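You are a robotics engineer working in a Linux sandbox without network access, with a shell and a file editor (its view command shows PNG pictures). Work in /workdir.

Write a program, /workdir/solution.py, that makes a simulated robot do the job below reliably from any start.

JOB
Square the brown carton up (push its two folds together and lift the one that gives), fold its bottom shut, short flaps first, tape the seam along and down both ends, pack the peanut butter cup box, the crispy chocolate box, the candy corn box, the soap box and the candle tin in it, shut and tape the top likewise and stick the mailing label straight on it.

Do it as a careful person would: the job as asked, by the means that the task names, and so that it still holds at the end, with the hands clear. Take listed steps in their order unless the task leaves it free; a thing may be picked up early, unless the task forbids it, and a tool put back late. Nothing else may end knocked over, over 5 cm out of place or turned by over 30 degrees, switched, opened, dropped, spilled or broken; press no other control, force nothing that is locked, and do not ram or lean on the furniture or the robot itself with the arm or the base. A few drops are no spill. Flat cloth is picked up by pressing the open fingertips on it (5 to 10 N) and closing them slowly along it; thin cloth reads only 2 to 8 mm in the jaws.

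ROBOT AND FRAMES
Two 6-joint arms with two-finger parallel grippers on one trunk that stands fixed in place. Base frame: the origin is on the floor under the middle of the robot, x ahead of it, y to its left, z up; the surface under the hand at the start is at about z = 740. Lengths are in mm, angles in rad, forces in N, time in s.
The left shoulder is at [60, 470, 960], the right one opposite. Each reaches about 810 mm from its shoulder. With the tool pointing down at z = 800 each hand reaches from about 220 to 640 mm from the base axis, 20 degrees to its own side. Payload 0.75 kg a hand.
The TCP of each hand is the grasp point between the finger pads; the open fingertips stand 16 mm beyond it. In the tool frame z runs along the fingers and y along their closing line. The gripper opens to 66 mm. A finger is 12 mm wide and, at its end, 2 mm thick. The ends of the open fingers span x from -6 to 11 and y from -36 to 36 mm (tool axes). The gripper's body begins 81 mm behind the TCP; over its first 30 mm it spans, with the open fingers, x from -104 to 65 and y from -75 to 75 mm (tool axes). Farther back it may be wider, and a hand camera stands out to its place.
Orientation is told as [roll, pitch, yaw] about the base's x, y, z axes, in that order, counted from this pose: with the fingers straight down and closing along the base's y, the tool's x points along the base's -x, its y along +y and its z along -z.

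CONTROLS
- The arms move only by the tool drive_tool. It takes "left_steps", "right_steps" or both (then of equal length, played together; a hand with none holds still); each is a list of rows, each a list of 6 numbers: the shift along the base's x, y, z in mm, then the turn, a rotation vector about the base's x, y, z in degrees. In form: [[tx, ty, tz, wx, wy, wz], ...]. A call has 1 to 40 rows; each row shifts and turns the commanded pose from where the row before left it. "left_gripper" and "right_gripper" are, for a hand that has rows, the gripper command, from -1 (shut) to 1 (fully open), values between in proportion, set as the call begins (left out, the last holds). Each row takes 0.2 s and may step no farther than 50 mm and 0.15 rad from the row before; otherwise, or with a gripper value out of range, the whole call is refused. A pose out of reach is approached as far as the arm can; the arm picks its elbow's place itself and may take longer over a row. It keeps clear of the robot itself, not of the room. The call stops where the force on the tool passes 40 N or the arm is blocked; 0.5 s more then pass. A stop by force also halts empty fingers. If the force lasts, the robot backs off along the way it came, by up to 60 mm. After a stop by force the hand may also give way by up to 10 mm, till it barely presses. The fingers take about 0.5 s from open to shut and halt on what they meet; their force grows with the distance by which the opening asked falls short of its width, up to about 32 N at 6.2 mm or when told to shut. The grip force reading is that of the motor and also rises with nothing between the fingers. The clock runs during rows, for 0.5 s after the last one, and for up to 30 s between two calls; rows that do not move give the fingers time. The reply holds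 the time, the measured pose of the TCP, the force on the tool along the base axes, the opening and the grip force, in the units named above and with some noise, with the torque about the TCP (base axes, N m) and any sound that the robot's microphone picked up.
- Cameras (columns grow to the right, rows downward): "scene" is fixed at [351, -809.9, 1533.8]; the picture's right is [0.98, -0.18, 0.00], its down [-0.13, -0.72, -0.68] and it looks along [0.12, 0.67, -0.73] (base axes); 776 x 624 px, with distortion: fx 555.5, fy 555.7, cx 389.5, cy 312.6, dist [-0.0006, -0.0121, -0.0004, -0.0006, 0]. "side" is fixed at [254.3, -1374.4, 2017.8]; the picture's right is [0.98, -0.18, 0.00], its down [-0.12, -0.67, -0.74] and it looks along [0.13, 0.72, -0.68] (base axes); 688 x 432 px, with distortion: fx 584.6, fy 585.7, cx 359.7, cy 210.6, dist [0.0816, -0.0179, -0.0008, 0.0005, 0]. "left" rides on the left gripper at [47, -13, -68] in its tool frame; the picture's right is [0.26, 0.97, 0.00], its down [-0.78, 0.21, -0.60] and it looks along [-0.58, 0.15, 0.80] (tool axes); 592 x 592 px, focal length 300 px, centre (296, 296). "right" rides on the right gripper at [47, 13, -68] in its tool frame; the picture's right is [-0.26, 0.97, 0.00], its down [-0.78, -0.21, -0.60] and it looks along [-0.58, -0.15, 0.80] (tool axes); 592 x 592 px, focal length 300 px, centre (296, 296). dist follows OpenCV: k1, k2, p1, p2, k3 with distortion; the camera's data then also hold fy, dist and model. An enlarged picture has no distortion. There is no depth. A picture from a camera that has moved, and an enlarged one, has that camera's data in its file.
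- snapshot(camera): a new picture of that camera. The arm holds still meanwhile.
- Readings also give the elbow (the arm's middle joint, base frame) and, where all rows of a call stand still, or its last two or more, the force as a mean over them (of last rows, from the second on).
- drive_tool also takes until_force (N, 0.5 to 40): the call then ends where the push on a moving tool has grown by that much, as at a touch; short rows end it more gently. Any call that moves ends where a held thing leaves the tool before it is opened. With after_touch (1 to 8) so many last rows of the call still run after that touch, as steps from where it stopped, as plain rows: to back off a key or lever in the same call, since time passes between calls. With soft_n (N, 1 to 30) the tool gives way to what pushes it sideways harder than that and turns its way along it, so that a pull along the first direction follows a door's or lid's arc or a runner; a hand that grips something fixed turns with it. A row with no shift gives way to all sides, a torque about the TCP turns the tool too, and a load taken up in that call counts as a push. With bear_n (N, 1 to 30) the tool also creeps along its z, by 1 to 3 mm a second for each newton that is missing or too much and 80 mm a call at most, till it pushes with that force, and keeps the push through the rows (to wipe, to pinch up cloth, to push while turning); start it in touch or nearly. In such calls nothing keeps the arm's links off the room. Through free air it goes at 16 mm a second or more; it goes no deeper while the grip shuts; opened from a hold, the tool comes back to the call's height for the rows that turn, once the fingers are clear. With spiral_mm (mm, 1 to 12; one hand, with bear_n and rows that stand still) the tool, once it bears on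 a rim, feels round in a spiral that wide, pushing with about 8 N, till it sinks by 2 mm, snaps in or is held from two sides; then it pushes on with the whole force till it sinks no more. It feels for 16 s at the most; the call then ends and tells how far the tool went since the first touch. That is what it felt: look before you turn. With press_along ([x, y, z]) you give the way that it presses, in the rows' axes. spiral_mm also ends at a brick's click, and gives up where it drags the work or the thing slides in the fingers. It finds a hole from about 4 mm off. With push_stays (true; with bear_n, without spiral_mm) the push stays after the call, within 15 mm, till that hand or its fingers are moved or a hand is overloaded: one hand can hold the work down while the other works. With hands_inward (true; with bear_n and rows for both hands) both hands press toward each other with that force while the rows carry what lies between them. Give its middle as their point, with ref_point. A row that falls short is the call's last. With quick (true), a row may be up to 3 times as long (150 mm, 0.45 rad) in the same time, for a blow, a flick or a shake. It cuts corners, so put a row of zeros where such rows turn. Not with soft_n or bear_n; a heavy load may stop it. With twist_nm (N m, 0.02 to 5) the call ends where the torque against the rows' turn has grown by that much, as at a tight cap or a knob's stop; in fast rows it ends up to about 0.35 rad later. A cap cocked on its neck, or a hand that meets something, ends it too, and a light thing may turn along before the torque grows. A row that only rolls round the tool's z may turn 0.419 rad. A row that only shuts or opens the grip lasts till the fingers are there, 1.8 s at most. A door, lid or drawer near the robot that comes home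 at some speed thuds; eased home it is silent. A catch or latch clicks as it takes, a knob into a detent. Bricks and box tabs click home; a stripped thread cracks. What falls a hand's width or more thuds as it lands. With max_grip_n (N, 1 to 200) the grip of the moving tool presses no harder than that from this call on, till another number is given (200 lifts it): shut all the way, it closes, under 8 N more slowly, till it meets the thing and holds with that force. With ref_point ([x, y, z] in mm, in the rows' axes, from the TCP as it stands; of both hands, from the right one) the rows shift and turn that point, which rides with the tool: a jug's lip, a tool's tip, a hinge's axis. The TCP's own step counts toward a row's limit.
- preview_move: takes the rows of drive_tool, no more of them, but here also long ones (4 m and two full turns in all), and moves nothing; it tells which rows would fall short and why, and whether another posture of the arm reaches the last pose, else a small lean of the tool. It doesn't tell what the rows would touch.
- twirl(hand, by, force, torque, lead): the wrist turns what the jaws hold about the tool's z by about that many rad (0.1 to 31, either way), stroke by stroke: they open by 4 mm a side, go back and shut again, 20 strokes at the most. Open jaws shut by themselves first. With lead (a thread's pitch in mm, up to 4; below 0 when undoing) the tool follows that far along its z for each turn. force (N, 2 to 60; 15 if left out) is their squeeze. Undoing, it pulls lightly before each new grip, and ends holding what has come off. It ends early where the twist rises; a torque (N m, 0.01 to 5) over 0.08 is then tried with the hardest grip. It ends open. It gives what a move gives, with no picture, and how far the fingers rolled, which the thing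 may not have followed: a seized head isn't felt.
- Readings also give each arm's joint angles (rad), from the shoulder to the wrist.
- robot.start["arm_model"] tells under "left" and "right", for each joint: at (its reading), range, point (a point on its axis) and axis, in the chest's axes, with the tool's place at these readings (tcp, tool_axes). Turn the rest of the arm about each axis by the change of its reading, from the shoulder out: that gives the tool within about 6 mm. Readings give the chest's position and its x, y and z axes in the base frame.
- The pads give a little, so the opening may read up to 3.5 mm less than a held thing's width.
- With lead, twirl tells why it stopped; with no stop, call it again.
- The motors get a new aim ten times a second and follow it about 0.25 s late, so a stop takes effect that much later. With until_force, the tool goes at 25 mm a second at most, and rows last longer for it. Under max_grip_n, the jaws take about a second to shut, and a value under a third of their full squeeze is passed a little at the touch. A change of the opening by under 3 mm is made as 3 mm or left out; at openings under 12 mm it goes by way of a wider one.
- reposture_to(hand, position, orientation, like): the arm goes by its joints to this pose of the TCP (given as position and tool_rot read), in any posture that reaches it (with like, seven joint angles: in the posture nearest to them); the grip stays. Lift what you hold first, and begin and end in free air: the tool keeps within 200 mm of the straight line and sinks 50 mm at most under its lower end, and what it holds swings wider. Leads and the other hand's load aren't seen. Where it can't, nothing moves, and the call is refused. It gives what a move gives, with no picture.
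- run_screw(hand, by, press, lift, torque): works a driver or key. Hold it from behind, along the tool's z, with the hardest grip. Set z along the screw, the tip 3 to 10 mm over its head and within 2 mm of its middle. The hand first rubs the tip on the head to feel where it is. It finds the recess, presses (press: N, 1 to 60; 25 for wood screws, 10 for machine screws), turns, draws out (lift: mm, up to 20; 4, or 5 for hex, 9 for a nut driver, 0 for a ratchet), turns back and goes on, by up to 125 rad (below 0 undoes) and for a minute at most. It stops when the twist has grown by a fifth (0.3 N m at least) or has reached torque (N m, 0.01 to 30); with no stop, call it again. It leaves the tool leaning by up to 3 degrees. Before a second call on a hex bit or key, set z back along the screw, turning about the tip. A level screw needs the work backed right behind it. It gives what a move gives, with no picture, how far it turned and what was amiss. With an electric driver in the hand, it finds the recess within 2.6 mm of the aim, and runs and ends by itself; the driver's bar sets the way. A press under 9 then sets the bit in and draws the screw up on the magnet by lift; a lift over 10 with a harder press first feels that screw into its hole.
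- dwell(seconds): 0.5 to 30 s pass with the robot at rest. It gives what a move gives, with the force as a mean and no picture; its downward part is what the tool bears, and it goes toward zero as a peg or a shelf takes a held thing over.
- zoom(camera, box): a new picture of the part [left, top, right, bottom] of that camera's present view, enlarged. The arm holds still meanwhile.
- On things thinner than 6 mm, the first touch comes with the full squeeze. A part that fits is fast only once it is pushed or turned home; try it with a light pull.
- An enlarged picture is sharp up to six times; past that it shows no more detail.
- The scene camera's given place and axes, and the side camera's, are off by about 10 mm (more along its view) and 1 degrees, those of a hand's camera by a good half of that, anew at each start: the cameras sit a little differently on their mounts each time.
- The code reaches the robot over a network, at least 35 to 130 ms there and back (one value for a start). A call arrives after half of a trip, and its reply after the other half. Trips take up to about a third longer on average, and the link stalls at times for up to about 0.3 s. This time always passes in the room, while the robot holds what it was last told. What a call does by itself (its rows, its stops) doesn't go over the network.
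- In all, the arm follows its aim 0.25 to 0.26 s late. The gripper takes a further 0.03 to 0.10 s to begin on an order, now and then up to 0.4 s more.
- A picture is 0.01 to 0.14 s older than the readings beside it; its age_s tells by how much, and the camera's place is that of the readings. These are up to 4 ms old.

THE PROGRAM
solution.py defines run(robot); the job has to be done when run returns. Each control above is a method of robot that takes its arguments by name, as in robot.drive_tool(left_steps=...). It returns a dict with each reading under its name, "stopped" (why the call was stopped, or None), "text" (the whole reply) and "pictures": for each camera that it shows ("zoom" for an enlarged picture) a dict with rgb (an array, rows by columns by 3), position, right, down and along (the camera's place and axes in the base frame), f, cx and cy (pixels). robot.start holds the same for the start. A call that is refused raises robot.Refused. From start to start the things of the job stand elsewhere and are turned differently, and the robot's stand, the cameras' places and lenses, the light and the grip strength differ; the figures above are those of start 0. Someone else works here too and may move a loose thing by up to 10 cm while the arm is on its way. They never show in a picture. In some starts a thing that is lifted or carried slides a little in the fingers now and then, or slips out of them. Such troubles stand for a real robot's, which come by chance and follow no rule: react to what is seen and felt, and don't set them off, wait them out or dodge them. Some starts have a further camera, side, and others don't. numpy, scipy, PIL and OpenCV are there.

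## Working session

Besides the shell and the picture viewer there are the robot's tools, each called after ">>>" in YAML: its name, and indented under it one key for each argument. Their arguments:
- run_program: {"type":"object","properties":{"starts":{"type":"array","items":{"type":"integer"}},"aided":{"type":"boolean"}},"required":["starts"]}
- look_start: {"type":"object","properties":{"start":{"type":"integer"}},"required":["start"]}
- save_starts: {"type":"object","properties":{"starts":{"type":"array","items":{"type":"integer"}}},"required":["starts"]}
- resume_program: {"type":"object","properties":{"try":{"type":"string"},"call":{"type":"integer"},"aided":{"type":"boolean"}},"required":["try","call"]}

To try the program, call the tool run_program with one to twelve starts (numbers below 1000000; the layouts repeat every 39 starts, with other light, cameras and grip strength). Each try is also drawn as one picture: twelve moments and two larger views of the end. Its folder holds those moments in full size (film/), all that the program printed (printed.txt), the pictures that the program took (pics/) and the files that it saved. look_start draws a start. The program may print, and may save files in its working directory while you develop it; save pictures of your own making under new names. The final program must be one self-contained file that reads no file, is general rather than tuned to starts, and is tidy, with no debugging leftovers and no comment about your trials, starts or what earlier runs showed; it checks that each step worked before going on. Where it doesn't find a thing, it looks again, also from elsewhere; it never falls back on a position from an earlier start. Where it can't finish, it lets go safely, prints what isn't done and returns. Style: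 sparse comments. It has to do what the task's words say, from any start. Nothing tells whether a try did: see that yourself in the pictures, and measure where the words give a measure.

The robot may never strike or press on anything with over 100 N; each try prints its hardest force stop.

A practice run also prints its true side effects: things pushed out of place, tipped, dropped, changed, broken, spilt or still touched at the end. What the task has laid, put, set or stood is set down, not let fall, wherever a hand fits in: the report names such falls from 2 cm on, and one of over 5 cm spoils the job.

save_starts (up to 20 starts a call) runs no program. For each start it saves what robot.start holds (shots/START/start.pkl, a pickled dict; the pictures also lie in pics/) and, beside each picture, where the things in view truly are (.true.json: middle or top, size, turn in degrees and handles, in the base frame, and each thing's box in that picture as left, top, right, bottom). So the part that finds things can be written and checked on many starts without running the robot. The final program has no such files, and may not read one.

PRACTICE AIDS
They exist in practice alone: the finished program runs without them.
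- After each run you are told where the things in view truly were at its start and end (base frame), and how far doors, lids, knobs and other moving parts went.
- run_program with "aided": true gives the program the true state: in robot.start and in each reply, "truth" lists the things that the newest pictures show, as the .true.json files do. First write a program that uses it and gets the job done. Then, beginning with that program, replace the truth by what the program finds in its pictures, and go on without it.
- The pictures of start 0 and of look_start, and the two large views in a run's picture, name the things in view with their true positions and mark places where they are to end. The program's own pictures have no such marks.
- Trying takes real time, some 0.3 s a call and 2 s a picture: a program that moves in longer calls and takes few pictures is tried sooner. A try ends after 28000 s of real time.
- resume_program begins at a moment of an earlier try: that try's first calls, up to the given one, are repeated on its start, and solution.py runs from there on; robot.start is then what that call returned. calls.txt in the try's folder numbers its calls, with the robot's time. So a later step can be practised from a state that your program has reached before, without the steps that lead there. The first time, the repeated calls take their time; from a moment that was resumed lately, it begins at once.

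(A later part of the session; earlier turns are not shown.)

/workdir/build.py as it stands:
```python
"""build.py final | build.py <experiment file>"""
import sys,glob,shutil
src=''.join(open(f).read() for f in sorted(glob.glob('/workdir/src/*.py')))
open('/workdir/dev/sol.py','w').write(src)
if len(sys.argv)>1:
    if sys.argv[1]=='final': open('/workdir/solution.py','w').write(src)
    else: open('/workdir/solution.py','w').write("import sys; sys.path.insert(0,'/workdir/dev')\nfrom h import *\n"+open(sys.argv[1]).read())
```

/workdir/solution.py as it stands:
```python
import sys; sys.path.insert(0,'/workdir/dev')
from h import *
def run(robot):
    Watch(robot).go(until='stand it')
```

```bash
cd /workdir && cat src/f_job.py
```

```text
# ---------------------------------------------------------------- the job

class Job(Rig):
    def __init__(self, robot):
        super().__init__(robot)
        self.carton = self.expected = Carton(None, 'flat', 2, flap_angles(0, 0))
        self.bench = self.spot = self.gun_home = self.grasp = self.snug = self.held = self.fingers = self.wood = None
        self.attempt, self.lean, self.kinds, self.finished = 0, 0, (), set()

    # ------------------------------------------------------------ looking and moving about

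    @property
    def box(self):
        return self.carton.place

    @property
    def rim(self):
        return RIM[self.carton.shape]

    def snapshot(self, hand):
        return View(self.arms[hand], self.call('snapshot', camera=hand)['pictures'][hand])

    def still_views(self, hands=HANDS):
        """A picture is older than its readings, so the arms first come to rest."""
        self.wait(0.5)
        return [self.snapshot(h) for h in hands]

    def look(self, hands=HANDS):
        return [view.prepare(self.fingers[view.hand], self.wood[view.hand]) for view in self.still_views(hands)]

    def clear_height(self):
        return max(850, *(HEIGHT[carton.shape] + (-5 if min(carton.angles.values()) > 40 else 25)
                          for carton in (self.carton, self.expected)))

    def approach(self, poses, **options):
        self.swing({h: raised(h, pose, self.clear_height()) for h, pose in poses.items()}, **options)
        self.move(poses, speed=22)
        self.settle(poses)

    def rise(self, hands=HANDS):
        for h in hands:
            self.arms[h].trim = ZERO
        self.move({h: raised(h, self.arms[h].goal, self.clear_height()) for h in hands})

    def withdraw(self, hand):
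        free = Pose(self.arms[hand].goal.p + 12 * Z, self.arms[hand].goal.R)
        self.move({hand: [free, free.back(50)]}, speed=15)
        self.swing({hand: raised(hand, station(hand, 0), self.clear_height())})

    def expect(self, **changes):
        self.expected = self.carton._replace(**changes)

    def expect_flaps(self, kind, left, right):
        self.expect(angles={**self.carton.angles, (kind, 'left'): left, (kind, 'right'): right})
        self.kinds = (kind,)

    def inspect(self):
        """Both hands go to where they see the carton, and it is found anew."""
        self.rise()
        views, top = [], max(HEIGHT[self.carton.shape], HEIGHT[self.expected.shape])
        for turn in (0, 22, -18):
            self.swing(by_hand(lambda h: lookout(h, self.expected.place, top, turn)), left_gripper=1, right_gripper=1)
            for h, arm in self.arms.items():
                if arm.adrift or arm.skew > 1.8:
                    self.reposture(h, arm.goal)
            views += self.look()
            carton = carton_in(views, self.expected, self.carton, self.kinds)
            if carton:
                self.carton, self.expected, self.kinds = carton, carton, ()
                return views
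        raise Trouble('the carton is not to be seen')

    def seek(self, hand, name, model, place, turn, heading):
        """Looks for a thing that may have been moved, from up to three sides."""
        views, target = [], place.world(model.top)
        for side in (0, 35, -35):
            pose = watching(hand, target, heading + side, 110, target[2] + max(240, model.length))
            self.swing({hand: raised(hand, pose, 850)}, **{hand + '_gripper': 1})
            views += self.look([hand])
            with contextlib.suppress(Trouble):
                return found(views, model, place, 130, turn, name, 0.5)
        return found(views, model, place, 260, turn, name)

    def survey(self):
        """Calibrates the arms by their own pictures, and finds all things."""
        views = []
        for h in HANDS:
            self.reposture(h, station(h, 0))
        for index in range(len(STATIONS)):
            self.swing(by_hand(lambda h: station(h, index, self.attempt)), left_gripper=1, right_gripper=1)
            views += self.still_views()
        own = by_hand(lambda h: [view for view in views if view.hand == h])
        self.fingers = by_hand(lambda h: fingers_in(own[h]))
        true = calibrated(views, self.fingers, by_hand(Calibration))
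        self.wood = by_hand(lambda h: wood_in(own[h], self.fingers[h]))
        things = things_in([view.prepare(self.fingers[view.hand], self.wood[view.hand]) for view in views])
        for h, calibration in calibrated(views, self.fingers, true, things.values()).items():
            self.arms[h].recalibrate(calibration)
        places = {name: search(views, model, place, 8, 2, 1) for name, (model, place) in things.items()}
        self.bench = Bench(table_edge_in(views, places['carton']),
                           [(places['tool board'], TOOL_BOARD), (places['treat board'], TREAT_BOARD)],
                           places['tape gun'], places['label'], {treat: places[treat.name] for treat in TREATS})
        self.carton = self.expected = self.carton._replace(place=places['carton'])
        self.gun_home, self.spot = self.bench.gun, self.bench.spot_for_bottom()
        self.inspect()

    # ------------------------------------------------------------ squaring and turning

    def slide_flat(self, spot):
        flat = self.box
        self.approach(by_hand(lambda h: on_flat(h, flat, 14)))
        self.expect(place=spot)
        self.move(by_hand(lambda h: on_flat(h, flat, 0, 6)), speed=6)
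        self.move(both(lambda h, s: on_flat(h, flat.toward(spot, s), 0, 6), (0.5, 1)), speed=6, turn=1.5)
        self.move(by_hand(lambda h: on_flat(h, spot, 20)), speed=10)
        self.inspect()

    def square_up(self):
        """Pushes the folds together, lifts the right one, and shears the walls past square so that they stay."""
        lying = self.carton.shape == 'flat'
        for _ in range(2 * lying):
            spot = self.bench.spot_for_flat(self.box, self.spot)
            if not spot.near(self.box, 5, 2):
                self.slide_flat(spot)
        first = self.carton.slant
        flat = self.box.moved(0, 85 * cos(first) - 85 + NUDGE)
        end = self.bench.dragged(flat, self.spot) if first < 60 else flat
        heights = {'left': 0, 'right': (0.5, 2, -1, 3.5, -2.5)[self.attempt % 5] if lying else -4}

        def pose(h, angle, gap=0, above=0, force=1):
            place = flat.toward(end, np.interp(angle, [max(first, 31), max(first, 76) + 1], [0, 1]))
            return (backing if h == 'left' else raising)(place, angle, gap, above + heights[h], force)
        for treat in self.bench.grazed([pose('left', angle) for angle in steps(first, 90, 2)]):
            self.seek_treat(treat)
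            self.pick(treat)
            self.put_down()
            self.rise()
        self.push_folds(pose, first, lying)
        if lying:
            self.lift_fold(pose, first)
            left = self.arms['left']
            heights['left'], left.trim = -left.error[2], left.trim * (1, 1, 0)
        self.expect(place=end.moved(0, 70), shape='tube', slant=92)
        if first < 31:
            self.move(both(pose, steps(max(first, 22), 31, 3)))
            self.settle(['left'], 1.2, Z)
        self.move(both(pose, steps(max(first, 31), 90, 3)))
        self.move({'left': [pose('left', 90, *way, 0) for way in ((25, 10), (90, 90), (150, 190))]})
        self.move({'right': [pose('right', angle) for angle in steps(90, 137, 4)]})
        self.wait(8)
        self.move({'right': [pose('right', angle, force=angle / 50 - 1.8) for angle in steps(135, 105, 6)]
                   + [pose('right', 100, 10, 50, 0)]})
        self.inspect()

    def closing(self):
        """How much nearer to each other than asked the hands are, along the carton."""
        return (self.arms['left'].error - self.arms['right'].error) @ self.box.t

    def push_folds(self, pose, first, lying):
        """The left fingers would jam if they slid along the table, so the right hand brings the carton to them."""
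        gaps = by_hand(lambda h: 6 - NUDGE * SIDE[h])
        self.approach(by_hand(lambda h: pose(h, first, gaps[h] + 3, 14, 0)), left_gripper=-1, right_gripper=1)
        self.move(by_hand(lambda h: pose(h, first, gaps[h], 0, 0)), speed=4)
        if lying:
            self.settle(['left'], 1.2, Z)
            self.settle(['right'], 1.2)
        self.move(by_hand(lambda h: pose(h, first, force=0.3)), speed=3)
        if abs(self.closing()) > 13:
            self.move(by_hand(lambda h: pose(h, first, 15, 8, 0)), speed=6)
            raise Trouble('a finger has slipped over its fold')
        self.move(by_hand(lambda h: pose(h, first)))

    def lift_fold(self, pose, first):
        before = self.closing()
        self.move(both(pose, steps(first, 22, 2)))
        if not -4.5 < self.closing() - before < 12:
            self.move(both(lambda h, angle: pose(h, angle, force=0.3), steps(22, first, 3)))
            self.move(by_hand(lambda h: pose(h, first, 15, 8, 0)), speed=6)
            raise Trouble('the fold does not give')

    def bear(self, loads):
        for arm in self.arms.values():
            arm.loads = loads

    def tip_up(self):
        """Takes the lying carton by its near short flaps and stands it on its far end."""
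        box, spot, tube = self.box, self.spot, self.carton.shape == 'tube'
        depth = HALF_DEPTH + (FLAP if tube else SKIN)
        style = pinch_style(spot, depth)
        self.approach(by_hand(lambda h: pinching(h, box, depth, style, out=62)))
        self.move(both(lambda h, out: pinching(h, box, depth, style, out=out), (16, 0)), speed=12, turn=4)
        self.grip(HANDS, 0, 4, max_grip_n=200)
        self.expect(place=spot, shape='bottom up' if tube else 'upright')
        self.bear([(-Z, TIP)])
        self.move(both(lambda h, angle: pinching(h, box.toward(spot, angle / 90), depth, style, angle, 18),
                       steps(0, 90, 6)), speed=14, turn=4)
        self.bear([])
        self.move(by_hand(lambda h: pinching(h, spot, depth, style, 90, -1)), speed=4)
        self.grip(HANDS, 66, 3)
        top = HEIGHT[self.expected.shape]
        self.move(by_hand(lambda h: raised(h, pinching(h, spot, depth, style, 90, out=25), top - 15)))
        self.inspect()

    def twist(self, spot, distance, turn):
        """Turns the standing carton on the table, by two of its corners, till it is that near the spot."""
        for _ in range(3):
            box, rim = self.box, self.rim
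            if box.near(spot, distance, turn):
                return
            self.approach(by_hand(lambda h: caging(h, box, rim, 22, 10)))
            self.expect(place=spot)
            beyond = spot.moved(turn=np.clip(spot.yaw - box.yaw, -3, 3))
            self.move(by_hand(lambda h: caging(h, box, rim)), speed=8)
            self.move(both(lambda h, share: caging(h, box.toward(beyond, share), rim), steps(0, 1, 0.1)[1:]),
                      speed=10, turn=3)
            self.move(by_hand(lambda h: caging(h, beyond, rim, 25, 10)), speed=12)
            self.inspect()

    def tip_over(self):
        """Clamps the carton between the hands and lays it on a long side; again if it has slid."""
        self.twist(self.bench.spot_for_bottom(), 25, 12)
        self.spot = self.bench.spot_for_packing()
        spot = self.bench.spot_for_lying(self.spot)
        self.carry_to_lie(spot, 0)
        if self.carton.shape == 'on its side' and not self.box.near(spot, 40, 12):
            self.carry_to_lie(spot, 90)

    def carry_to_lie(self, spot, first):
        box, force = self.box, 9

        def carrying(h, share):
            return clamping(h, box.toward(spot, share), first + (90 - first) * share, 18, force=force)
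        self.approach(by_hand(lambda h: clamping(h, box, first, out=25)), left_gripper=0.33, right_gripper=0.33)
        self.move(by_hand(lambda h: [clamping(h, box, first, out=3), clamping(h, box, first, force=force)]), speed=6)
        self.expect(place=spot, shape='on its side', slant=92, angles=flap_angles(0, 0))
        self.bear([(-Z, TIP)])
        self.move(both(carrying, steps(0, 1, 0.07)), speed=10, turn=4)
        self.bear([])
        self.move(by_hand(lambda h: clamping(h, spot, 90, force=force)), speed=4)
        self.move(both(lambda h, out: clamping(h, spot, 90, out / 3, out), (3, 30)), speed=8)
        self.inspect()

    # ------------------------------------------------------------ folding

    def fold_short_flaps(self):
        """A flap stays down only when it has been bent well past level for a while; over the treats it cannot be."""
        self.twist(self.spot, 40, 20)
        box, rim = self.box, self.rim
        first = by_hand(lambda h: min(self.carton.angles['short', h], 85))
        depths = {'left': 100 if self.carton.shape == 'upright' else 150, 'right': 150}

        def pose(h, share, out=0):
            return on_short_flap(h, box, rim, first[h] + (depths[h] - first[h]) * share, out)
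        self.approach(by_hand(lambda h: pose(h, 0, 22)))
        self.expect_flaps('short', *(0.61 * depths[h] for h in HANDS))
        self.move(both(pose, steps(0, 1, 0.05)), speed=10)
        self.wait(10)
        self.move(both(lambda h, share: on_short_flap(h, box, rim, depths[h] * share, 6), steps(1, 0.55, 0.1)))
        self.inspect()

    def fold_long_flaps(self):
        box, rim = self.box, self.rim
        first = by_hand(lambda h: min(self.carton.angles['long', h], 60))

        def pose(h, share, out=0):
            return on_long_flap(h, box, rim, first[h] + (90 - first[h]) * share, out)
        self.approach(by_hand(lambda h: pose(h, 0, 28)), left_gripper=-1, right_gripper=-1)
        self.expect_flaps('long', 53, 53)
        self.move(both(pose, steps(0, 1, 0.08)), speed=10)
        self.hold_long_flaps(0)

    def fold_long_flaps_over_contents(self):
        """The short flap over the treats springs back, so it is held till the near long flap lies over it."""
        box, rim, t = self.box, self.rim, 74

        def long(h, angle, **how):
            return on_long_flap(h, box, rim, angle, t=t, **how)

        def balance(angle):
            return flap_force(angle) * cos(angle)
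        short, first = self.carton.angles['short', 'left'], by_hand(lambda h: min(self.carton.angles['long', h], 60))
        self.expect_flaps('long', 53, 53)
        self.expected.angles['short', 'left'] = 90
        angles = steps(first['right'], 90, 5)
        if first['right'] < 42:
            self.approach({'left': bracing(box, rim, short, 22), 'right': long('right', first['right'], out=28)},
                          left_gripper=1, right_gripper=-1)
            down = [bracing(box, rim, angle) for angle in steps(short, 97, 8)]
            self.move({'left': down + [bracing(box, rim, 97, gap=1)]}, speed=8)
            self.move({'left': [bracing(box, rim, 97, gap=1, side=balance(angle)) for angle in angles],
                       'right': [long('right', angle) for angle in angles]}, speed=8)
            free = bracing(box, rim, 88, 4)
            self.move({'left': [free, free + 90 * box.t + 35 * Z], 'right': long('right', 90, press=4)}, speed=15)
< truncated lines 296-371 >
...thdraw('left')
            if t > -110:
                way += [(t + 20, top + 40, 25), (0, top + 50, 20), (-110, top + 50, 10)]
            self.move({'right': [grasp.rolling(self.box, *point) for point in way]}, speed=20, turn=4)
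        right.point = TIP
        self.swing({'right': plain.lying(home, 180 if seated else 260)}, 4, 40)
        self.move({'right': [plain.lying(home, above) for above in (180, 130, 85, 50)]}, speed=15)
        self.settle(['right'])
        self.move({'right': [plain.lying(home, above) for above in (25, 2)]}, speed=5)
        right.loads, self.grasp, self.bench.gun = [], None, home
        self.move({'right': right.goal})
        self.grip(['right'], 52, 4)
        self.move({'right': [plain.lying(home, above) for above in (30, 70, 120)]}, speed=15)

    def hold_gun(self, twist):
        right = self.arms['right']
        self.grasp = Grasp(self.grasp.pivot, self.grasp.slide, twist)
        right.point, right.loads = self.grasp.roller, self.grasp.loads

    def roll(self, points, force=ZERO, steer=()):
        """Rolls the gun through the points, the left hand pushing against it; the opening tells how far it twists."""
        left, right = self.arms.values()
        self.move({'left': Pose(left.goal.p, left.goal.R, left.goal.F * Z - 0.7 * force[1] * self.box.t),
                   'right': [self.grasp.rolling(self.box, *point, force) for point in points]}, speed=5, turn=1.6)
        if right.error[2] > 14:
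            raise Trouble('the roller has left its track')
        self.hold_gun(4.3 * np.clip(right.opening - self.snug, 0, 2.2) * np.sign(130 - points[-1][0]))
        self.correct('right', [self.box.n, *steer], 0.5)

    def lay(self, track, inward, force, steer=()):
        """The tape rips off the roll every 20 mm; where that is not heard, the gun goes on a little, harder."""
        ahead = vec(*cross(X, inward)[1:], 0)
        for *point, rips in track:
            for nudge in range(3):
                self.roll([point + 2 * nudge * ahead], (force + 1.3 * nudge) * inward, steer)
                if self.heard.count('rip') >= rips:
                    break

    def face_wall(self, point, side):
        t, z, lean = point[:3]
        self.move({'right': self.grasp.rolling(self.box, t + 11 * side, z, lean)}, speed=10, turn=3)
        self.settle(['right'], 3)

    def run_tape(self):
        box, rim, right = self.box, self.rim, self.arms['right']
        top = rim + SKIN
        first_end, seam, second_end = tape_track(top)
        self.swing({'right': self.grasp.rolling(box, -175, max(top - 30, 875), 0),
                    'left': watching('left', box.at(0, -130, top), box.yaw + 75, 290, top + 190)}, 4, 40)
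        views = self.look()
        self.grasp, self.snug = grasp_in(views, views[1].tool), right.opening
        self.hold_gun(0)
        self.approach({'left': straddling(box, rim, 56)})
        self.move({'left': straddling(box, rim, 0, 10)}, speed=7)
        self.expect_flaps('long', 90, 90)

        t, z, lean = first_end[0][:3]
        self.face_wall(first_end[0], -1)
        self.roll([(t - 3, z, lean)], steer=[Z])
        self.heard = ''
        self.lay(first_end, Y, 5, [Z])
        z = seam[0][1]
        self.hold_gun(0)
        self.roll([(-139, top - 6, -1), (-139, z + 12, 5)])
        self.roll([(-108, z + 10, 4)], steer=[box.t])
        right.trim, self.heard = right.trim * (1, 1, 0), ''
        self.lay(seam[:3], -Z, 9)
        if 'rip' not in self.heard:
            raise Trouble('no tape comes off the roll')
        self.withdraw('left')
        self.lay(seam[3:], -Z, 11)
        self.roll([(116, z + 8, 36), (148, z + 8, 36)])

        t, z, lean = second_end[0][:3]
        self.face_wall(second_end[0], 1)
        self.approach({'left': steadying(box, rim, 14)})
        self.move({'left': steadying(box, rim, 0, 10)}, speed=6)
        self.roll([(t + 3, z, lean)], steer=[Z])
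        self.heard = ''
        self.lay(second_end[:1], -Y, 5, [Z])
        self.roll([(t + 9, z, lean), (t + 7, *second_end[1][1:3])])
        self.lay(second_end[1:], -Y, 5, [Z])
        self.heard = ''
        for lean in (36, 32, 28):
            if 'snap' not in self.heard:
                self.roll([(t, top - 43, lean)], -5 * Y, [Z])

    def tape(self):
        self.twist(self.bench.spot_for_taping(self.box, self.rim), 12, 3)
        self.take_gun()
        self.run_tape()
        self.return_gun()
        views, top = self.inspect(), self.rim + SKIN
        self.swing(by_hand(lambda h: facing_end(h, self.box, top)))
        if bare_spots(views + self.look(), self.box, top) > (self.attempt > 1):
            raise Trouble('the tape does not cover the seam and both ends')
        self.carton.angles.update(flap_angles(92, 90))
        self.finished.add(self.carton.shape)

    # ------------------------------------------------------------ packing

    def seek_treat(self, treat):
        place = self.bench.treats[treat]
        model, heading = treat_model(treat, self.bench.level(place)), bearing(SHOULDER['left'] - place.at())
        self.bench.treats[treat] = self.seek('left', treat.name, model, place, treat_turn(treat), heading)

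    def pick(self, treat):
        """Comes down on the treat, looking once more from just above it."""
        left, treats = self.arms['left'], self.bench.treats
        for _ in range(4):
            place, level = treats[treat], self.bench.level(treats[treat])
            pose, self.lean = picking(treat, place, level)
            if norm((left.goal.p - pose.p)[:2]) > 20:
                self.move({'left': raised('left', left.goal, 860)})
                self.swing({'left': raised('left', pose, 860)})
            self.move({'left': pose + 42 * Z})
            self.settle(['left'])
            views = self.look(['left'])
            treats[treat] = found(views, treat_model(treat, level), place, 130, treat_turn(treat), treat.name)
            if norm(treats[treat].c - place.c) < 3 and abs(wrap(treats[treat].yaw - place.yaw, 180)) < 5:
                break
        self.move({'left': pose}, speed=8)
        if left.error[2] < -7:
            raise Trouble(f'a finger has landed on the {treat.name}')
        self.grip(['left'], 0, 3, max_grip_n=18)
        self.held = treat
        self.check_held()
        self.move({'left': pose + 55 * Z}, speed=12)
        self.check_held()

    def check_held(self):
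        if not -5 < self.arms['left'].opening - self.held.width < 3:
            raise Trouble(f'the {self.held.name} is not in the hand')

    def put_down(self):
        """Sets the treat that is held down on a free spot near the left shoulder."""
        treat, lean = self.held, self.lean
        spot = self.bench.spot_for_treat(treat, lean, room_needed(self.carton))
        R = self.arms['left'].goal.R @ leaning(0, lean).T if lean == treat.lean else spot.R
        pose = holding(treat, spot.at(z=self.bench.level(spot)), rot(Z, spot.yaw + 180 * (R[:, 0] @ spot.n < 0)), lean)
        self.move({'left': [raised('left', pose + 55 * Z, self.arms['left'].tip[2]), pose + 12 * Z]}, speed=18)
        self.settle(['left'])
        self.move({'left': pose + -Z}, speed=4)
        self.held, self.bench.treats[treat] = None, spot
        self.grip(['left'], 66, 3)
        self.move({'left': pose + 70 * Z})

    def pack(self, treat):
        self.seek_treat(treat)
        for _ in range(3):
            self.pick(treat)
            if self.lean == treat.lean:
                return self.stow(treat)
            self.put_down()

    def stow(self, treat):
        box, floor, entry = self.box, TABLE + 7.5 + treat.base, 42 + treat.offset
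        self.move({'left': raised('left', self.arms['left'].goal, 975)})
        self.swing({'left': stowing(treat, box, entry, 942)})
        self.settle(['left'])
        self.check_held()
        self.move({'left': stowing(treat, box, entry if treat.offset else treat.t, floor + 40)}, speed=20)
        self.move({'left': stowing(treat, box, treat.t - 8, floor + 8)}, speed=10)
        self.settle(['left'])
        self.move({'left': stowing(treat, box, treat.t, floor - 1)}, speed=4)
        self.check_held()
        self.held = None
        self.grip(['left'], treat.width + 9, 3)
        self.move({'left': stowing(treat, box, treat.t, floor + 25)}, speed=8)
        self.move({'left': stowing(treat, box, entry if treat.offset else treat.t, floor + 60)}, left_gripper=1)
        views = self.look(['left'])
        self.move({'left': stowing(treat, box, entry, 938)})
        bed = box.moved(treat.n, treat.t, 90)
        found(views, treat_model(treat, floor), bed, 30, treat_turn(treat) / 3, treat.name, 0.25)
        del self.bench.treats[treat]
        self.finished.add(treat)
        self.inspect()

    # ------------------------------------------------------------ labelling

    @property
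    def label_spot(self):
        return self.box.moved(-40, 0, 90)

    def lay_label(self):
        top, spot, label = self.rim + SKIN, self.label_spot, self.bench.label
        label = self.bench.label = self.seek('right', 'label', label_model(), label, 40, label.yaw + 180)
        self.approach({'right': holding_label(label, LABEL_Z, 35)}, right_gripper=0.55)
        self.move({'right': holding_label(label, LABEL_Z, 0, -2)}, speed=8)
        self.settle(['right'], 1.5)
        self.grip(['right'], 0, 4, max_grip_n=200)
        peeling = [holding_label(label, LABEL_Z, *way) for way in ((-5, 20), (-14, 55), (-14, 115))]
        self.move({'right': peeling}, speed=10)
        self.swing({'right': holding_label(spot, top, -24, 95), 'left': patting(spot, top, 90, 110)}, arch=50)
        self.move({'right': holding_label(spot, top, -24, 66)})
        self.settle(['right'], 1.5)
        views = self.look()
        hold = hold_in(views, views[1].tool)

        def laying(*ways):
            return {'right': [holding_label(spot, top, *way, hold) for way in ways]}
        self.move(laying((-24, 66)))
        self.settle(['right'], 1.5)
        self.move(laying((-24, 55), (-12, 35), (-4, 18), (0, 2)), speed=5)
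        self.finished.add('label laid')
        self.move({'left': patting(spot, top, 38, 15)}, left_gripper=0.3)
        self.pat(spot, 38)
        self.pat(spot, 0)
        self.grip(['right'], 16)
        self.move(laying((30, 0), (60, 10)), speed=6)
        self.move(laying((110, 90)))
        self.pat(spot, -38)

    def find_stuck_label(self):
        return found(self.inspect(), stuck_label_model(self.rim + SKIN), self.label_spot, 40, 30, 'label on the carton')

    def press_label(self):
        stuck = self.find_stuck_label()
        self.swing({'left': patting(stuck, self.rim + SKIN, 38, 50)}, left_gripper=0.3)
        for along in (38, 0, -38):
            self.pat(stuck, along)
        crooked = abs(wrap(self.find_stuck_label().yaw - self.box.yaw, 90))
        print(f'The label is {crooked:.1f} degrees off straight.')
        self.finished.add('label')

    def pat(self, spot, along):
        top = self.rim + SKIN
        self.move({'left': [raised('left', self.arms['left'].goal, top + 20), patting(spot, top, along, 20)]}, speed=12)
        self.move({'left': patting(spot, top, along, 0, 6)}, speed=7)

    # ------------------------------------------------------------ the steps

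    def let_go(self):
        """Puts down what the hands hold, and takes them clear of the carton."""
        left, right = self.arms.values()
        if self.grasp and right.opening > 17:
            self.return_gun()
        if self.held and abs(left.opening - self.held.width) < 5:
            self.rise(['left'])
            self.put_down()
        if self.grasp:
            self.bench.gun = Place(*right.tip[:2], self.gun_home.yaw).moved(100)
        if self.held:
            self.bench.treats[self.held] = Place(*left.tip[:2], 0)
        self.grasp = self.held = None
        for arm in self.arms.values():
            arm.loads, arm.point, arm.trim = [], TIP, ZERO
        self.move(by_hand(lambda h: self.arms[h].goal.back(0)))
        for h, arm in self.arms.items():
            self.grip([h], arm.opening + 10, 3)
        self.move(by_hand(lambda h: self.arms[h].goal.back(25) + 10 * Z), speed=8)
        self.grip(HANDS, 66, 3)
        self.rise()

    def goals(self):
        """What is to be done, in its order; whether it is done; and the action that does it."""
        stage, angles = SHAPES.index(self.carton.shape), self.carton.angles

        def folded(shape, kind, left, right):
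            bent = angles[kind, 'left'] > left and angles[kind, 'right'] > right
            return stage > SHAPES.index(shape) or self.carton.shape == shape and bent
        return [('find the things', self.bench is not None, self.survey),
                ('square the carton up', self.carton.slant > 80, self.square_up),
                ('stand it bottom up', stage >= 2, self.tip_up),
                ("fold the bottom's short flaps", folded('bottom up', 'short', 87, 87), self.fold_short_flaps),
                ("fold the bottom's long flaps", folded('bottom up', 'long', 42, 42), self.fold_long_flaps),
                ('tape the bottom', 'bottom up' in self.finished, self.tape),
                ('lay the carton on its side', stage >= 3, self.tip_over),
                ('stand it upright', stage == 4, self.tip_up),
                *[(f'pack the {t.name}', t in self.finished, functools.partial(self.pack, t)) for t in TREATS],
                ("fold the top's short flaps", folded('upright', 'short', 40, 87), self.fold_short_flaps),
                ("fold the top's long flaps", folded('upright', 'long', 42, 42), self.fold_long_flaps_over_contents),
                ('tape the top', 'upright' in self.finished, self.tape),
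                ('lay the label on it', 'label laid' in self.finished, self.lay_label),
                ('press the label down', 'label' in self.finished, self.press_label)]

    def recover(self):
        for _ in range(6):
            with contextlib.suppress(Trouble):
                self.let_go()
                if self.bench:
                    self.inspect()
                return True
        return False

    def work_on(self, name, action):
        """Tells whether the work can go on afterwards."""
        try:
            action()
        except Trouble as trouble:
            print(f'Trying to {name}: {trouble}')
            return self.recover()
        return True

    def work(self):
        tries = collections.Counter()
        while left := [(name, action) for name, done, action in self.goals() if not done]:
            name, action = left[0]
            self.attempt = tries[name]
            tries[name] += 1
            if self.attempt == 7 or not self.work_on(name, action):
                return [name for name, _ in left]


def run(robot):
    undone = Job(robot).work()
    print('Not done: ' + ', '.join(undone) + '.' if undone else 'The job is done.')
```

```bash
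cd /workdir && cp -r src src_bak_0845 && python3 build.py exp/full.py && cat exp/full.py
```

```text
def run(robot):
    Watch(robot).go()
```

>>> run_program:
  starts: [236,277,239,240,241,242,243,244,245,246,247,248]

```text
start 236: the program ran to its end; ended at 1108 s after 592 calls; force stops 0; side effects: none; picture: runs/130_start236/film.png
truly, at the start (base frame, mm): brown carton middle [442.0, 1.0, 742.0], turned -102.0 degrees; peanut butter cup box middle [337.0, 436.0, 760.0], turned 96.0 degrees; brown carton inside top [399.0, 10.0, 828.0], turned -102.0 degrees; crispy chocolate box middle [430.0, 445.0, 759.0], turned 98.0 degrees; candy corn box middle [350.0, 302.0, 761.0], turned 93.0 degrees; soap box middle [442.0, 316.0, 761.0], turned 96.0 degrees; candle tin middle [413.0, 219.0, 764.0], turned 6.0 degrees; mailing label middle [490.0, -537.0, 821.0], turned -79.0 degrees; brown carton back bottom flap middle [314.0, -145.0, 752.0], turned to 0.0 degrees (shut 90.0, open 0.0); brown carton front bottom flap middle [351.0, 21.0, 742.0], turned to 0.0 degrees (shut 90.0, open 0.0); brown carton back wall middle [406.0, -165.0, 752.0], turned to 178.0 degrees (shut 90.0, open 0.0); brown carton left bottom flap middle [362.0, 54.0, 749.0], turned to 0.0 degrees (shut 90.0, open 0.0); brown carton right bottom flap middle [311.0, -181.0, 745.0], turned to -0.0 degrees (shut 90.0, open 0.0); brown carton left wall middle [450.0, 35.0, 749.0], turned to 2.0 degrees (shut 90.0, open 0.0); brown carton right wall middle [399.0, -200.0, 745.0], turned to 2.0 degrees (shut 90.0, open 0.0); brown carton back top flap middle [498.0, -185.0, 752.0], turned to 0.0 degrees (shut 90.0, open 0.0)
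truly, at the end (base frame, mm): brown carton middle [445.0, 52.0, 792.0], turned -33.0 degrees; peanut butter cup box middle [349.0, -31.0, 761.0], turned 149.0 degrees; brown carton inside top [397.0, -21.0, 748.0], turned -33.0 degrees; crispy chocolate box middle [391.0, 31.0, 760.0], turned 146.0 degrees; candy corn box middle [387.0, 34.0, 788.0], turned 147.0 degrees; soap box middle [323.0, -9.0, 790.0], turned 146.0 degrees; candle tin middle [379.0, -46.0, 793.0], turned -42.0 degrees; mailing label middle [386.0, -60.0, 845.0], turned 58.0 degrees; brown carton left top flap middle [335.0, 21.0, 839.0], turned to 89.9 degrees (shut 90.0, open 0.0); brown carton back top flap middle [379.0, -61.0, 843.0], turned to 90.1 degrees (shut 90.0, open 0.0); brown carton front top flap middle [421.0, 16.0, 843.0], turned to 90.1 degrees (shut 90.0, open 0.0); brown carton back wall middle [356.0, -97.0, 792.0], turned to 92.2 degrees (shut 90.0, open 0.0); brown carton right top flap middle [466.0, -67.0, 836.0], turned to 93.7 degrees (shut 90.0, open 0.0); brown carton left wall middle [298.0, 43.0, 792.0], turned to 87.8 degrees (shut 90.0, open 0.0); brown carton right wall middle [503.0, -89.0, 792.0], turned to 87.8 degrees (shut 90.0, open 0.0); brown carton left bottom flap middle [335.0, 21.0, 745.0], turned to 89.7 degrees (shut 90.0, open 0.0)
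truly, parts that move: brown carton back bottom flap turns from 90 (shut) to 0 (open) degrees: 0 at the start, 0 to 90.6 on the way, 90 at the end; brown carton front bottom flap turns from 90 (shut) to 0 (open) degrees: 0 at the start, 0 to 90.6 on the way, 90 at the end; brown carton back wall turns from 90 (shut) to 0 (open) degrees: 178 at the start, 45 to 178 on the way, 92.2 at the end; brown carton left bottom flap turns from 90 (shut) to 0 (open) degrees: 0 at the start, -1.8 to 157 on the way, 89.7 at the end; brown carton right bottom flap turns from 90 (shut) to 0 (open) degrees: -0 at the start, -0.5 to 156.7 on the way, 90.9 at the end; brown carton left wall turns from 90 (shut) to 0 (open) degrees: 2 at the start, 2 to 135 on the way, 87.8 at the end; brown carton right wall turns from 90 (shut) to 0 (open) degrees: 2 at the start, 2 to 135 on the way, 87.8 at the end; brown carton back top flap turns from 90 (shut) to 0 (open) degrees: 0 at the start, 0 to 90.3 on the way, 90.1 at the end
The label is 0.9 degrees off straight.

start 277: the program ran to its end; ended at 1112 s after 544 calls; force stops 0; side effects: none; picture: runs/130_start277/film.png
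truly, at the start (base frame, mm): brown carton middle [389.0, 125.0, 742.0], turned -90.0 degrees; peanut butter cup box middle [398.0, 327.0, 760.0], turned 178.0 degrees; brown carton inside top [344.0, 125.0, 828.0], turned -90.0 degrees; crispy chocolate box middle [400.0, 420.0, 759.0], turned -180.0 degrees; candy corn box middle [533.0, 323.0, 761.0], turned 175.0 degrees; soap box middle [530.0, 416.0, 761.0], turned 178.0 degrees; candle tin middle [622.0, 375.0, 764.0], turned 88.0 degrees; mailing label middle [414.0, -419.0, 821.0], turned -90.0 degrees; brown carton back wall middle [389.0, -45.0, 752.0], turned to 178.0 degrees (shut 90.0, open 0.0); brown carton back bottom flap middle [295.0, -45.0, 752.0], turned to 0.0 degrees (shut 90.0, open 0.0); brown carton front bottom flap middle [295.0, 125.0, 742.0], turned to 0.0 degrees (shut 90.0, open 0.0); brown carton back top flap middle [483.0, -45.0, 752.0], turned to 0.0 degrees (shut 90.0, open 0.0); brown carton left wall middle [389.0, 160.0, 749.0], turned to 2.0 degrees (shut 90.0, open 0.0); brown carton left bottom flap middle [299.0, 160.0, 749.0], turned to 0.0 degrees (shut 90.0, open 0.0); brown carton front top flap middle [483.0, 125.0, 742.0], turned to 0.0 degrees (shut 90.0, open 0.0); brown carton left top flap middle [479.0, 160.0, 749.0], turned to 0.0 degrees (shut 90.0, open 0.0)
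truly, at the end (base frame, mm): brown carton middle [426.0, 60.0, 792.0], turned -30.0 degrees; brown carton inside top [382.0, -15.0, 748.0], turned -30.0 degrees; crispy chocolate box middle [373.0, 29.0, 760.0], turned 150.0 degrees; soap box middle [315.0, -14.0, 792.0], turned 149.0 degrees; candle tin middle [375.0, -49.0, 791.0], turned 67.0 degrees; mailing label middle [367.0, -52.0, 845.0], turned 60.0 degrees; brown carton back top flap middle [366.0, -56.0, 843.0], turned to 90.1 degrees (shut 90.0, open 0.0); brown carton left top flap middle [318.0, 24.0, 839.0], turned to 89.9 degrees (shut 90.0, open 0.0); brown carton front top flap middle [404.0, 22.0, 843.0], turned to 90.2 degrees (shut 90.0, open 0.0); brown carton back wall middle [344.0, -94.0, 792.0], turned to 92.2 degrees (shut 90.0, open 0.0); brown carton right top flap middle [452.0, -58.0, 836.0], turned to 94.2 degrees (shut 90.0, open 0.0); brown carton left wall middle [279.0, 44.0, 792.0], turned to 87.8 degrees (shut 90.0, open 0.0); black tape gun middle [412.0, -278.0, 775.0], turned 0.0 degrees; brown carton right wall middle [490.0, -78.0, 792.0], turned to 87.8 degrees (shut 90.0, open 0.0); brown carton left bottom flap middle [318.0, 24.0, 745.0], turned to 89.7 degrees (shut 90.0, open 0.0); brown carton back bottom flap middle [366.0, -56.0, 742.0], turned to 90.0 degrees (shut 90.0, open 0.0)
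truly, parts that move: brown carton back wall turns from 90 (shut) to 0 (open) degrees: 178 at the start, 45 to 178 on the way, 92.2 at the end; brown carton back bottom flap turns from 90 (shut) to 0 (open) degrees: 0 at the start, 0 to 90.6 on the way, 90 at the end; brown carton front bottom flap turns from 90 (shut) to 0 (open) degrees: 0 at the start, 0 to 90.6 on the way, 90 at the end; brown carton back top flap turns from 90 (shut) to 0 (open) degrees: 0 at the start, -1.2 to 90.4 on the way, 90.1 at the end; brown carton left wall turns from 90 (shut) to 0 (open) degrees: 2 at the start, 2 to 135 on the way, 87.8 at the end; brown carton left bottom flap turns from 90 (shut) to 0 (open) degrees: 0 at the start, -0.5 to 154.2 on the way, 89.7 at the end; brown carton front top flap turns from 90 (shut) to 0 (open) degrees: 0 at the start, 0 to 90.3 on the way, 90.2 at the end; brown carton left top flap turns from 90 (shut) to 0 (open) degrees: 0 at the start, -0.5 to 101.9 on the way, 89.9 at the end
The label is 0.0 degrees off straight.

start 239: the program ran to its end; ended at 1087 s after 566 calls; force stops 0; side effects: none; picture: runs/130_start239/film.png
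truly, at the start (base frame, mm): brown carton middle [373.0, 165.0, 742.0], turned -75.0 degrees; peanut butter cup box middle [529.0, 491.0, 760.0], turned -11.0 degrees; brown carton inside top [330.0, 154.0, 828.0], turned -75.0 degrees; crispy chocolate box middle [511.0, 400.0, 759.0], turned -9.0 degrees; candy corn box middle [396.0, 517.0, 761.0], turned -14.0 degrees; soap box middle [383.0, 425.0, 761.0], turned -11.0 degrees; candle tin middle [299.0, 481.0, 764.0], turned -101.0 degrees; mailing label middle [414.0, -385.0, 821.0], turned -93.0 degrees; brown carton back bottom flap middle [326.0, -23.0, 752.0], turned to 0.0 degrees (shut 90.0, open 0.0); brown carton front bottom flap middle [282.0, 141.0, 742.0], turned to 0.0 degrees (shut 90.0, open 0.0); brown carton left bottom flap middle [277.0, 176.0, 749.0], turned to 0.0 degrees (shut 90.0, open 0.0); brown carton back wall middle [416.0, 1.0, 752.0], turned to 178.0 degrees (shut 90.0, open 0.0); brown carton left wall middle [364.0, 199.0, 749.0], turned to 2.0 degrees (shut 90.0, open 0.0); brown carton back top flap middle [507.0, 25.0, 752.0], turned to 0.0 degrees (shut 90.0, open 0.0); brown carton front top flap middle [463.0, 189.0, 742.0], turned to 0.0 degrees (shut 90.0, open 0.0); brown carton left top flap middle [450.0, 222.0, 749.0], turned to 0.0 degrees (shut 90.0, open 0.0)
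truly, at the end (base frame, mm): brown carton middle [423.0, 65.0, 792.0], turned -30.0 degrees; peanut butter cup box middle [338.0, -32.0, 761.0], turned -28.0 degrees; crispy chocolate box middle [363.0, 38.0, 760.0], turned -28.0 degrees; candy corn box middle [363.0, 40.0, 788.0], turned -29.0 degrees; soap box middle [309.0, -8.0, 792.0], turned -29.0 degrees; candle tin middle [371.0, -45.0, 791.0], turned -132.0 degrees; mailing label middle [370.0, -50.0, 845.0], turned 60.0 degrees; brown carton back top flap middle [364.0, -51.0, 843.0], turned to 90.2 degrees (shut 90.0, open 0.0); brown carton left top flap middle [315.0, 28.0, 839.0], turned to 89.9 degrees (shut 90.0, open 0.0); brown carton front top flap middle [402.0, 28.0, 843.0], turned to 90.2 degrees (shut 90.0, open 0.0); brown carton back wall middle [343.0, -89.0, 792.0], turned to 92.2 degrees (shut 90.0, open 0.0); brown carton right top flap middle [451.0, -52.0, 836.0], turned to 94.0 degrees (shut 90.0, open 0.0); brown carton left wall middle [277.0, 48.0, 792.0], turned to 87.8 degrees (shut 90.0, open 0.0); black tape gun middle [416.0, -246.0, 775.0], turned -3.0 degrees; brown carton right wall middle [489.0, -72.0, 792.0], turned to 87.8 degrees (shut 90.0, open 0.0); brown carton left bottom flap middle [315.0, 28.0, 745.0], turned to 89.7 degrees (shut 90.0, open 0.0)
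truly, parts that move: brown carton back bottom flap turns from 90 (shut) to 0 (open) degrees: 0 at the start, 0 to 90.5 on the way, 90 at the end; brown carton front bottom flap turns from 90 (shut) to 0 (open) degrees: 0 at the start, 0 to 90.5 on the way, 90 at the end; brown carton left bottom flap turns from 90 (shut) to 0 (open) degrees: 0 at the start, -0.8 to 156 on the way, 89.7 at the end; brown carton back wall turns from 90 (shut) to 0 (open) degrees: 178 at the start, 45 to 178 on the way, 92.2 at the end; brown carton left wall turns from 90 (shut) to 0 (open) degrees: 2 at the start, 2 to 135 on the way, 87.8 at the end; brown carton back top flap turns from 90 (shut) to 0 (open) degrees: 0 at the start, -0.7 to 90.3 on the way, 90.2 at the end; brown carton front top flap turns from 90 (shut) to 0 (open) degrees: 0 at the start, 0 to 90.3 on the way, 90.2 at the end; brown carton left top flap turns from 90 (shut) to 0 (open) degrees: 0 at the start, 0 to 102.7 on the way, 89.9 at the end
The label is 0.0 degrees off straight.

start 240: the program ran to its end; ended at 1105 s after 578 calls; force stops 0; side effects: none; picture: runs/130_start240/film.png
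truly, at the start (base frame, mm): brown carton middle [483.0, 37.0, 742.0], turned -93.0 degrees; peanut butter cup box middle [678.0, 378.0, 760.0], turned -36.0 degrees; brown carton inside top [439.0, 40.0, 829.0], turned -93.0 degrees; crispy chocolate box middle [624.0, 302.0, 759.0], turned -34.0 degrees; candy corn box middle [568.0, 456.0, 761.0], turned -39.0 degrees; soap box middle [518.0, 378.0, 761.0], turned -36.0 degrees; candle tin middle [464.0, 463.0, 764.0], turned -126.0 degrees; mailing label middle [503.0, -469.0, 821.0], turned -98.0 degrees; brown carton front bottom flap middle [389.0, 43.0, 742.0], turned to -0.0 degrees (shut 90.0, open 0.0); brown carton back bottom flap middle [380.0, -127.0, 752.0], turned to 0.0 degrees (shut 90.0, open 0.0); brown carton left bottom flap middle [395.0, 77.0, 749.0], turned to 0.0 degrees (shut 90.0, open 0.0); brown carton right bottom flap middle [382.0, -162.0, 745.0], turned to 0.2 degrees (shut 90.0, open 0.0); brown carton back wall middle [473.0, -132.0, 752.0], turned to 178.0 degrees (shut 90.0, open 0.0); brown carton left wall middle [485.0, 72.0, 749.0], turned to 2.0 degrees (shut 90.0, open 0.0); brown carton right wall middle [471.0, -168.0, 745.0], turned to 2.0 degrees (shut 90.0, open 0.0); brown carton front top flap middle [577.0, 32.0, 742.0], turned to 0.0 degrees (shut 90.0, open 0.0)
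truly, at the end (base frame, mm): brown carton middle [491.0, 14.0, 792.0], turned -36.0 degrees; peanut butter cup box middle [400.0, -76.0, 760.0], turned -34.0 degrees; brown carton inside top [439.0, -56.0, 748.0], turned -36.0 degrees; crispy chocolate box middle [429.0, -3.0, 760.0], turned -34.0 degrees; candy corn box middle [429.0, -2.0, 788.0], turned -35.0 degrees; soap box middle [372.0, -47.0, 791.0], turned -36.0 degrees; candle tin middle [427.0, -89.0, 791.0], turned -160.0 degrees; mailing label middle [423.0, -94.0, 845.0], turned 54.0 degrees; brown carton left top flap middle [379.0, -11.0, 839.0], turned to 89.9 degrees (shut 90.0, open 0.0); brown carton back top flap middle [418.0, -95.0, 843.0], turned to 90.2 degrees (shut 90.0, open 0.0); brown carton front top flap middle [465.0, -21.0, 843.0], turned to 90.2 degrees (shut 90.0, open 0.0); brown carton back wall middle [393.0, -130.0, 792.0], turned to 92.2 degrees (shut 90.0, open 0.0); brown carton right top flap middle [504.0, -106.0, 837.0], turned to 93.4 degrees (shut 90.0, open 0.0); brown carton left wall middle [343.0, 14.0, 792.0], turned to 87.8 degrees (shut 90.0, open 0.0); brown carton right wall middle [540.0, -130.0, 792.0], turned to 87.8 degrees (shut 90.0, open 0.0); brown carton left bottom flap middle [379.0, -11.0, 745.0], turned to 89.7 degrees (shut 90.0, open 0.0)
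truly, parts that move: brown carton front bottom flap turns from 90 (shut) to 0 (open) degrees: -0 at the start, -0 to 90.5 on the way, 90 at the end; brown carton back bottom flap turns from 90 (shut) to 0 (open) degrees: 0 at the start, -0.1 to 90.4 on the way, 90 at the end; brown carton left bottom flap turns from 90 (shut) to 0 (open) degrees: 0 at the start, -0.4 to 153.1 on the way, 89.7 at the end; brown carton right bottom flap turns from 90 (shut) to 0 (open) degrees: 0.2 at the start, 0.2 to 155.1 on the way, 90.2 at the end; brown carton back wall turns from 90 (shut) to 0 (open) degrees: 178 at the start, 45 to 178 on the way, 92.2 at the end; brown carton left wall turns from 90 (shut) to 0 (open) degrees: 2 at the start, 2 to 135 on the way, 87.8 at the end; brown carton right wall turns from 90 (shut) to 0 (open) degrees: 2 at the start, 2 to 135 on the way, 87.8 at the end; brown carton front top flap turns from 90 (shut) to 0 (open) degrees: 0 at the start, -1.5 to 90.3 on the way, 90.2 at the end
The label is 0.1 degrees off straight.

start 241: the program ran to its end; ended at 1086 s after 555 calls; force stops 0; side effects: none; picture: runs/130_start241/film.png
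truly, at the start (base frame, mm): brown carton middle [409.0, 48.0, 742.0], turned -81.0 degrees; peanut butter cup box middle [497.0, 298.0, 760.0], turned -79.0 degrees; brown carton inside top [365.0, 41.0, 828.0], turned -81.0 degrees; crispy chocolate box middle [406.0, 281.0, 759.0], turned -77.0 degrees; candy corn box middle [471.0, 431.0, 761.0], turned -82.0 degrees; soap box middle [381.0, 408.0, 761.0], turned -79.0 degrees; candle tin middle [401.0, 507.0, 764.0], turned -169.0 degrees; mailing label middle [452.0, -493.0, 821.0], turned -86.0 degrees; brown carton front bottom flap middle [316.0, 34.0, 742.0], turned to 0.0 degrees (shut 90.0, open 0.0); brown carton left bottom flap middle [315.0, 69.0, 749.0], turned to 0.0 degrees (shut 90.0, open 0.0); brown carton left wall middle [404.0, 83.0, 749.0], turned to 2.0 degrees (shut 90.0, open 0.0); brown carton back bottom flap middle [343.0, -134.0, 752.0], turned to 0.0 degrees (shut 90.0, open 0.0); brown carton back wall middle [435.0, -120.0, 752.0], turned to 178.0 degrees (shut 90.0, open 0.0); brown carton front top flap middle [502.0, 63.0, 742.0], turned to 0.0 degrees (shut 90.0, open 0.0); brown carton left top flap middle [492.0, 97.0, 749.0], turned to 0.0 degrees (shut 90.0, open 0.0); brown carton back top flap middle [528.0, -105.0, 752.0], turned to 0.0 degrees (shut 90.0, open 0.0)
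truly, at the end (base frame, mm): brown carton middle [437.0, 55.0, 792.0], turned -32.0 degrees; peanut butter cup box middle [349.0, -37.0, 761.0], turned -30.0 degrees; brown carton inside top [391.0, -18.0, 748.0], turned -32.0 degrees; crispy chocolate box middle [381.0, 31.0, 760.0], turned -32.0 degrees; candy corn box middle [374.0, 33.0, 788.0], turned -30.0 degrees; soap box middle [321.0, -18.0, 792.0], turned -29.0 degrees; candle tin middle [381.0, -52.0, 791.0], turned 154.0 degrees; mailing label middle [376.0, -55.0, 845.0], turned 58.0 degrees; brown carton left top flap middle [328.0, 23.0, 839.0], turned to 89.9 degrees (shut 90.0, open 0.0); brown carton back top flap middle [374.0, -59.0, 843.0], turned to 90.2 degrees (shut 90.0, open 0.0); brown carton front top flap middle [414.0, 19.0, 843.0], turned to 90.1 degrees (shut 90.0, open 0.0); brown carton back wall middle [351.0, -96.0, 792.0], turned to 92.2 degrees (shut 90.0, open 0.0); brown carton right top flap middle [460.0, -63.0, 837.0], turned to 93.5 degrees (shut 90.0, open 0.0); brown carton left wall middle [290.0, 44.0, 792.0], turned to 87.8 degrees (shut 90.0, open 0.0); brown carton right wall middle [497.0, -84.0, 792.0], turned to 87.8 degrees (shut 90.0, open 0.0); brown carton left bottom flap middle [328.0, 23.0, 745.0], turned to 89.7 degrees (shut 90.0, open 0.0)
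truly, parts that move: brown carton front bottom flap turns from 90 (shut) to 0 (open) degrees: 0 at the start, 0 to 90.5 on the way, 90 at the end; brown carton left bottom flap turns from 90 (shut) to 0 (open) degrees: 0 at the start, -0.4 to 156.4 on the way, 89.7 at the end; brown carton left wall turns from 90 (shut) to 0 (open) degrees: 2 at the start, 2 to 135 on the way, 87.8 at the end; brown carton back bottom flap turns from 90 (shut) to 0 (open) degrees: 0 at the start, 0 to 90.5 on the way, 90 at the end; brown carton back wall turns from 90 (shut) to 0 (open) degrees: 178 at the start, 45 to 178 on the way, 92.2 at the end; brown carton front top flap turns from 90 (shut) to 0 (open) degrees: 0 at the start, 0 to 90.3 on the way, 90.1 at the end; brown carton left top flap turns from 90 (shut) to 0 (open) degrees: 0 at the start, -0.5 to 103.8 on the way, 89.9 at the end; brown carton back top flap turns from 90 (shut) to 0 (open) degrees: 0 at the start, -1.4 to 90.3 on the way, 90.2 at the end
The label is 0.0 degrees off straight.

start 242: the program ran to its end; ended at 1066 s after 554 calls; force stops 0; side effects: none; picture: runs/130_start242/film.png
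truly, at the start (base frame, mm): brown carton middle [362.0, 100.0, 742.0], turned -101.0 degrees; peanut butter cup box middle [638.0, 424.0, 760.0], turned -38.0 degrees; brown carton inside top [318.0, 108.0, 829.0], turned -101.0 degrees; crispy chocolate box middle [581.0, 350.0, 759.0], turned -36.0 degrees; candy corn box middle [531.0, 506.0, 761.0], turned -41.0 degrees; soap box middle [478.0, 429.0, 761.0], turned -38.0 degrees; candle tin middle [427.0, 516.0, 764.0], turned -128.0 degrees; mailing label middle [418.0, -412.0, 821.0], turned -95.0 degrees; brown carton back wall middle [330.0, -67.0, 752.0], turned to 178.0 degrees (shut 90.0, open 0.0); brown carton left wall middle [369.0, 134.0, 749.0], turned to 2.0 degrees (shut 90.0, open 0.0); brown carton back top flap middle [422.0, -85.0, 752.0], turned to 0.0 degrees (shut 90.0, open 0.0); brown carton back bottom flap middle [238.0, -49.0, 752.0], turned to 0.0 degrees (shut 90.0, open 0.0); brown carton right wall middle [324.0, -102.0, 745.0], turned to 2.0 degrees (shut 90.0, open 0.0); brown carton front top flap middle [454.0, 82.0, 742.0], turned to 0.0 degrees (shut 90.0, open 0.0); brown carton front bottom flap middle [270.0, 117.0, 742.0], turned to 0.1 degrees (shut 90.0, open 0.0); brown carton left top flap middle [457.0, 117.0, 749.0], turned to 0.0 degrees (shut 90.0, open 0.0)
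truly, at the end (base frame, mm): brown carton middle [423.0, 71.0, 792.0], turned -29.0 degrees; peanut butter cup box middle [340.0, -25.0, 761.0], turned -26.0 degrees; brown carton inside top [382.0, -5.0, 748.0], turned -29.0 degrees; crispy chocolate box middle [366.0, 46.0, 760.0], turned -27.0 degrees; candy corn box middle [364.0, 47.0, 788.0], turned -27.0 degrees; soap box middle [314.0, -6.0, 792.0], turned -28.0 degrees; candle tin middle [373.0, -37.0, 791.0], turned -162.0 degrees; mailing label middle [374.0, -48.0, 845.0], turned 62.0 degrees; brown carton back top flap middle [366.0, -47.0, 843.0], turned to 90.2 degrees (shut 90.0, open 0.0); brown carton left top flap middle [316.0, 32.0, 839.0], turned to 89.9 degrees (shut 90.0, open 0.0); brown carton front top flap middle [403.0, 33.0, 843.0], turned to 90.2 degrees (shut 90.0, open 0.0); brown carton back wall middle [346.0, -85.0, 792.0], turned to 92.2 degrees (shut 90.0, open 0.0); brown carton right top flap middle [453.0, -46.0, 837.0], turned to 93.2 degrees (shut 90.0, open 0.0); brown carton left wall middle [277.0, 51.0, 792.0], turned to 87.8 degrees (shut 90.0, open 0.0); black tape gun middle [426.0, -271.0, 775.0], turned -6.0 degrees; brown carton right wall middle [491.0, -65.0, 792.0], turned to 87.8 degrees (shut 90.0, open 0.0)
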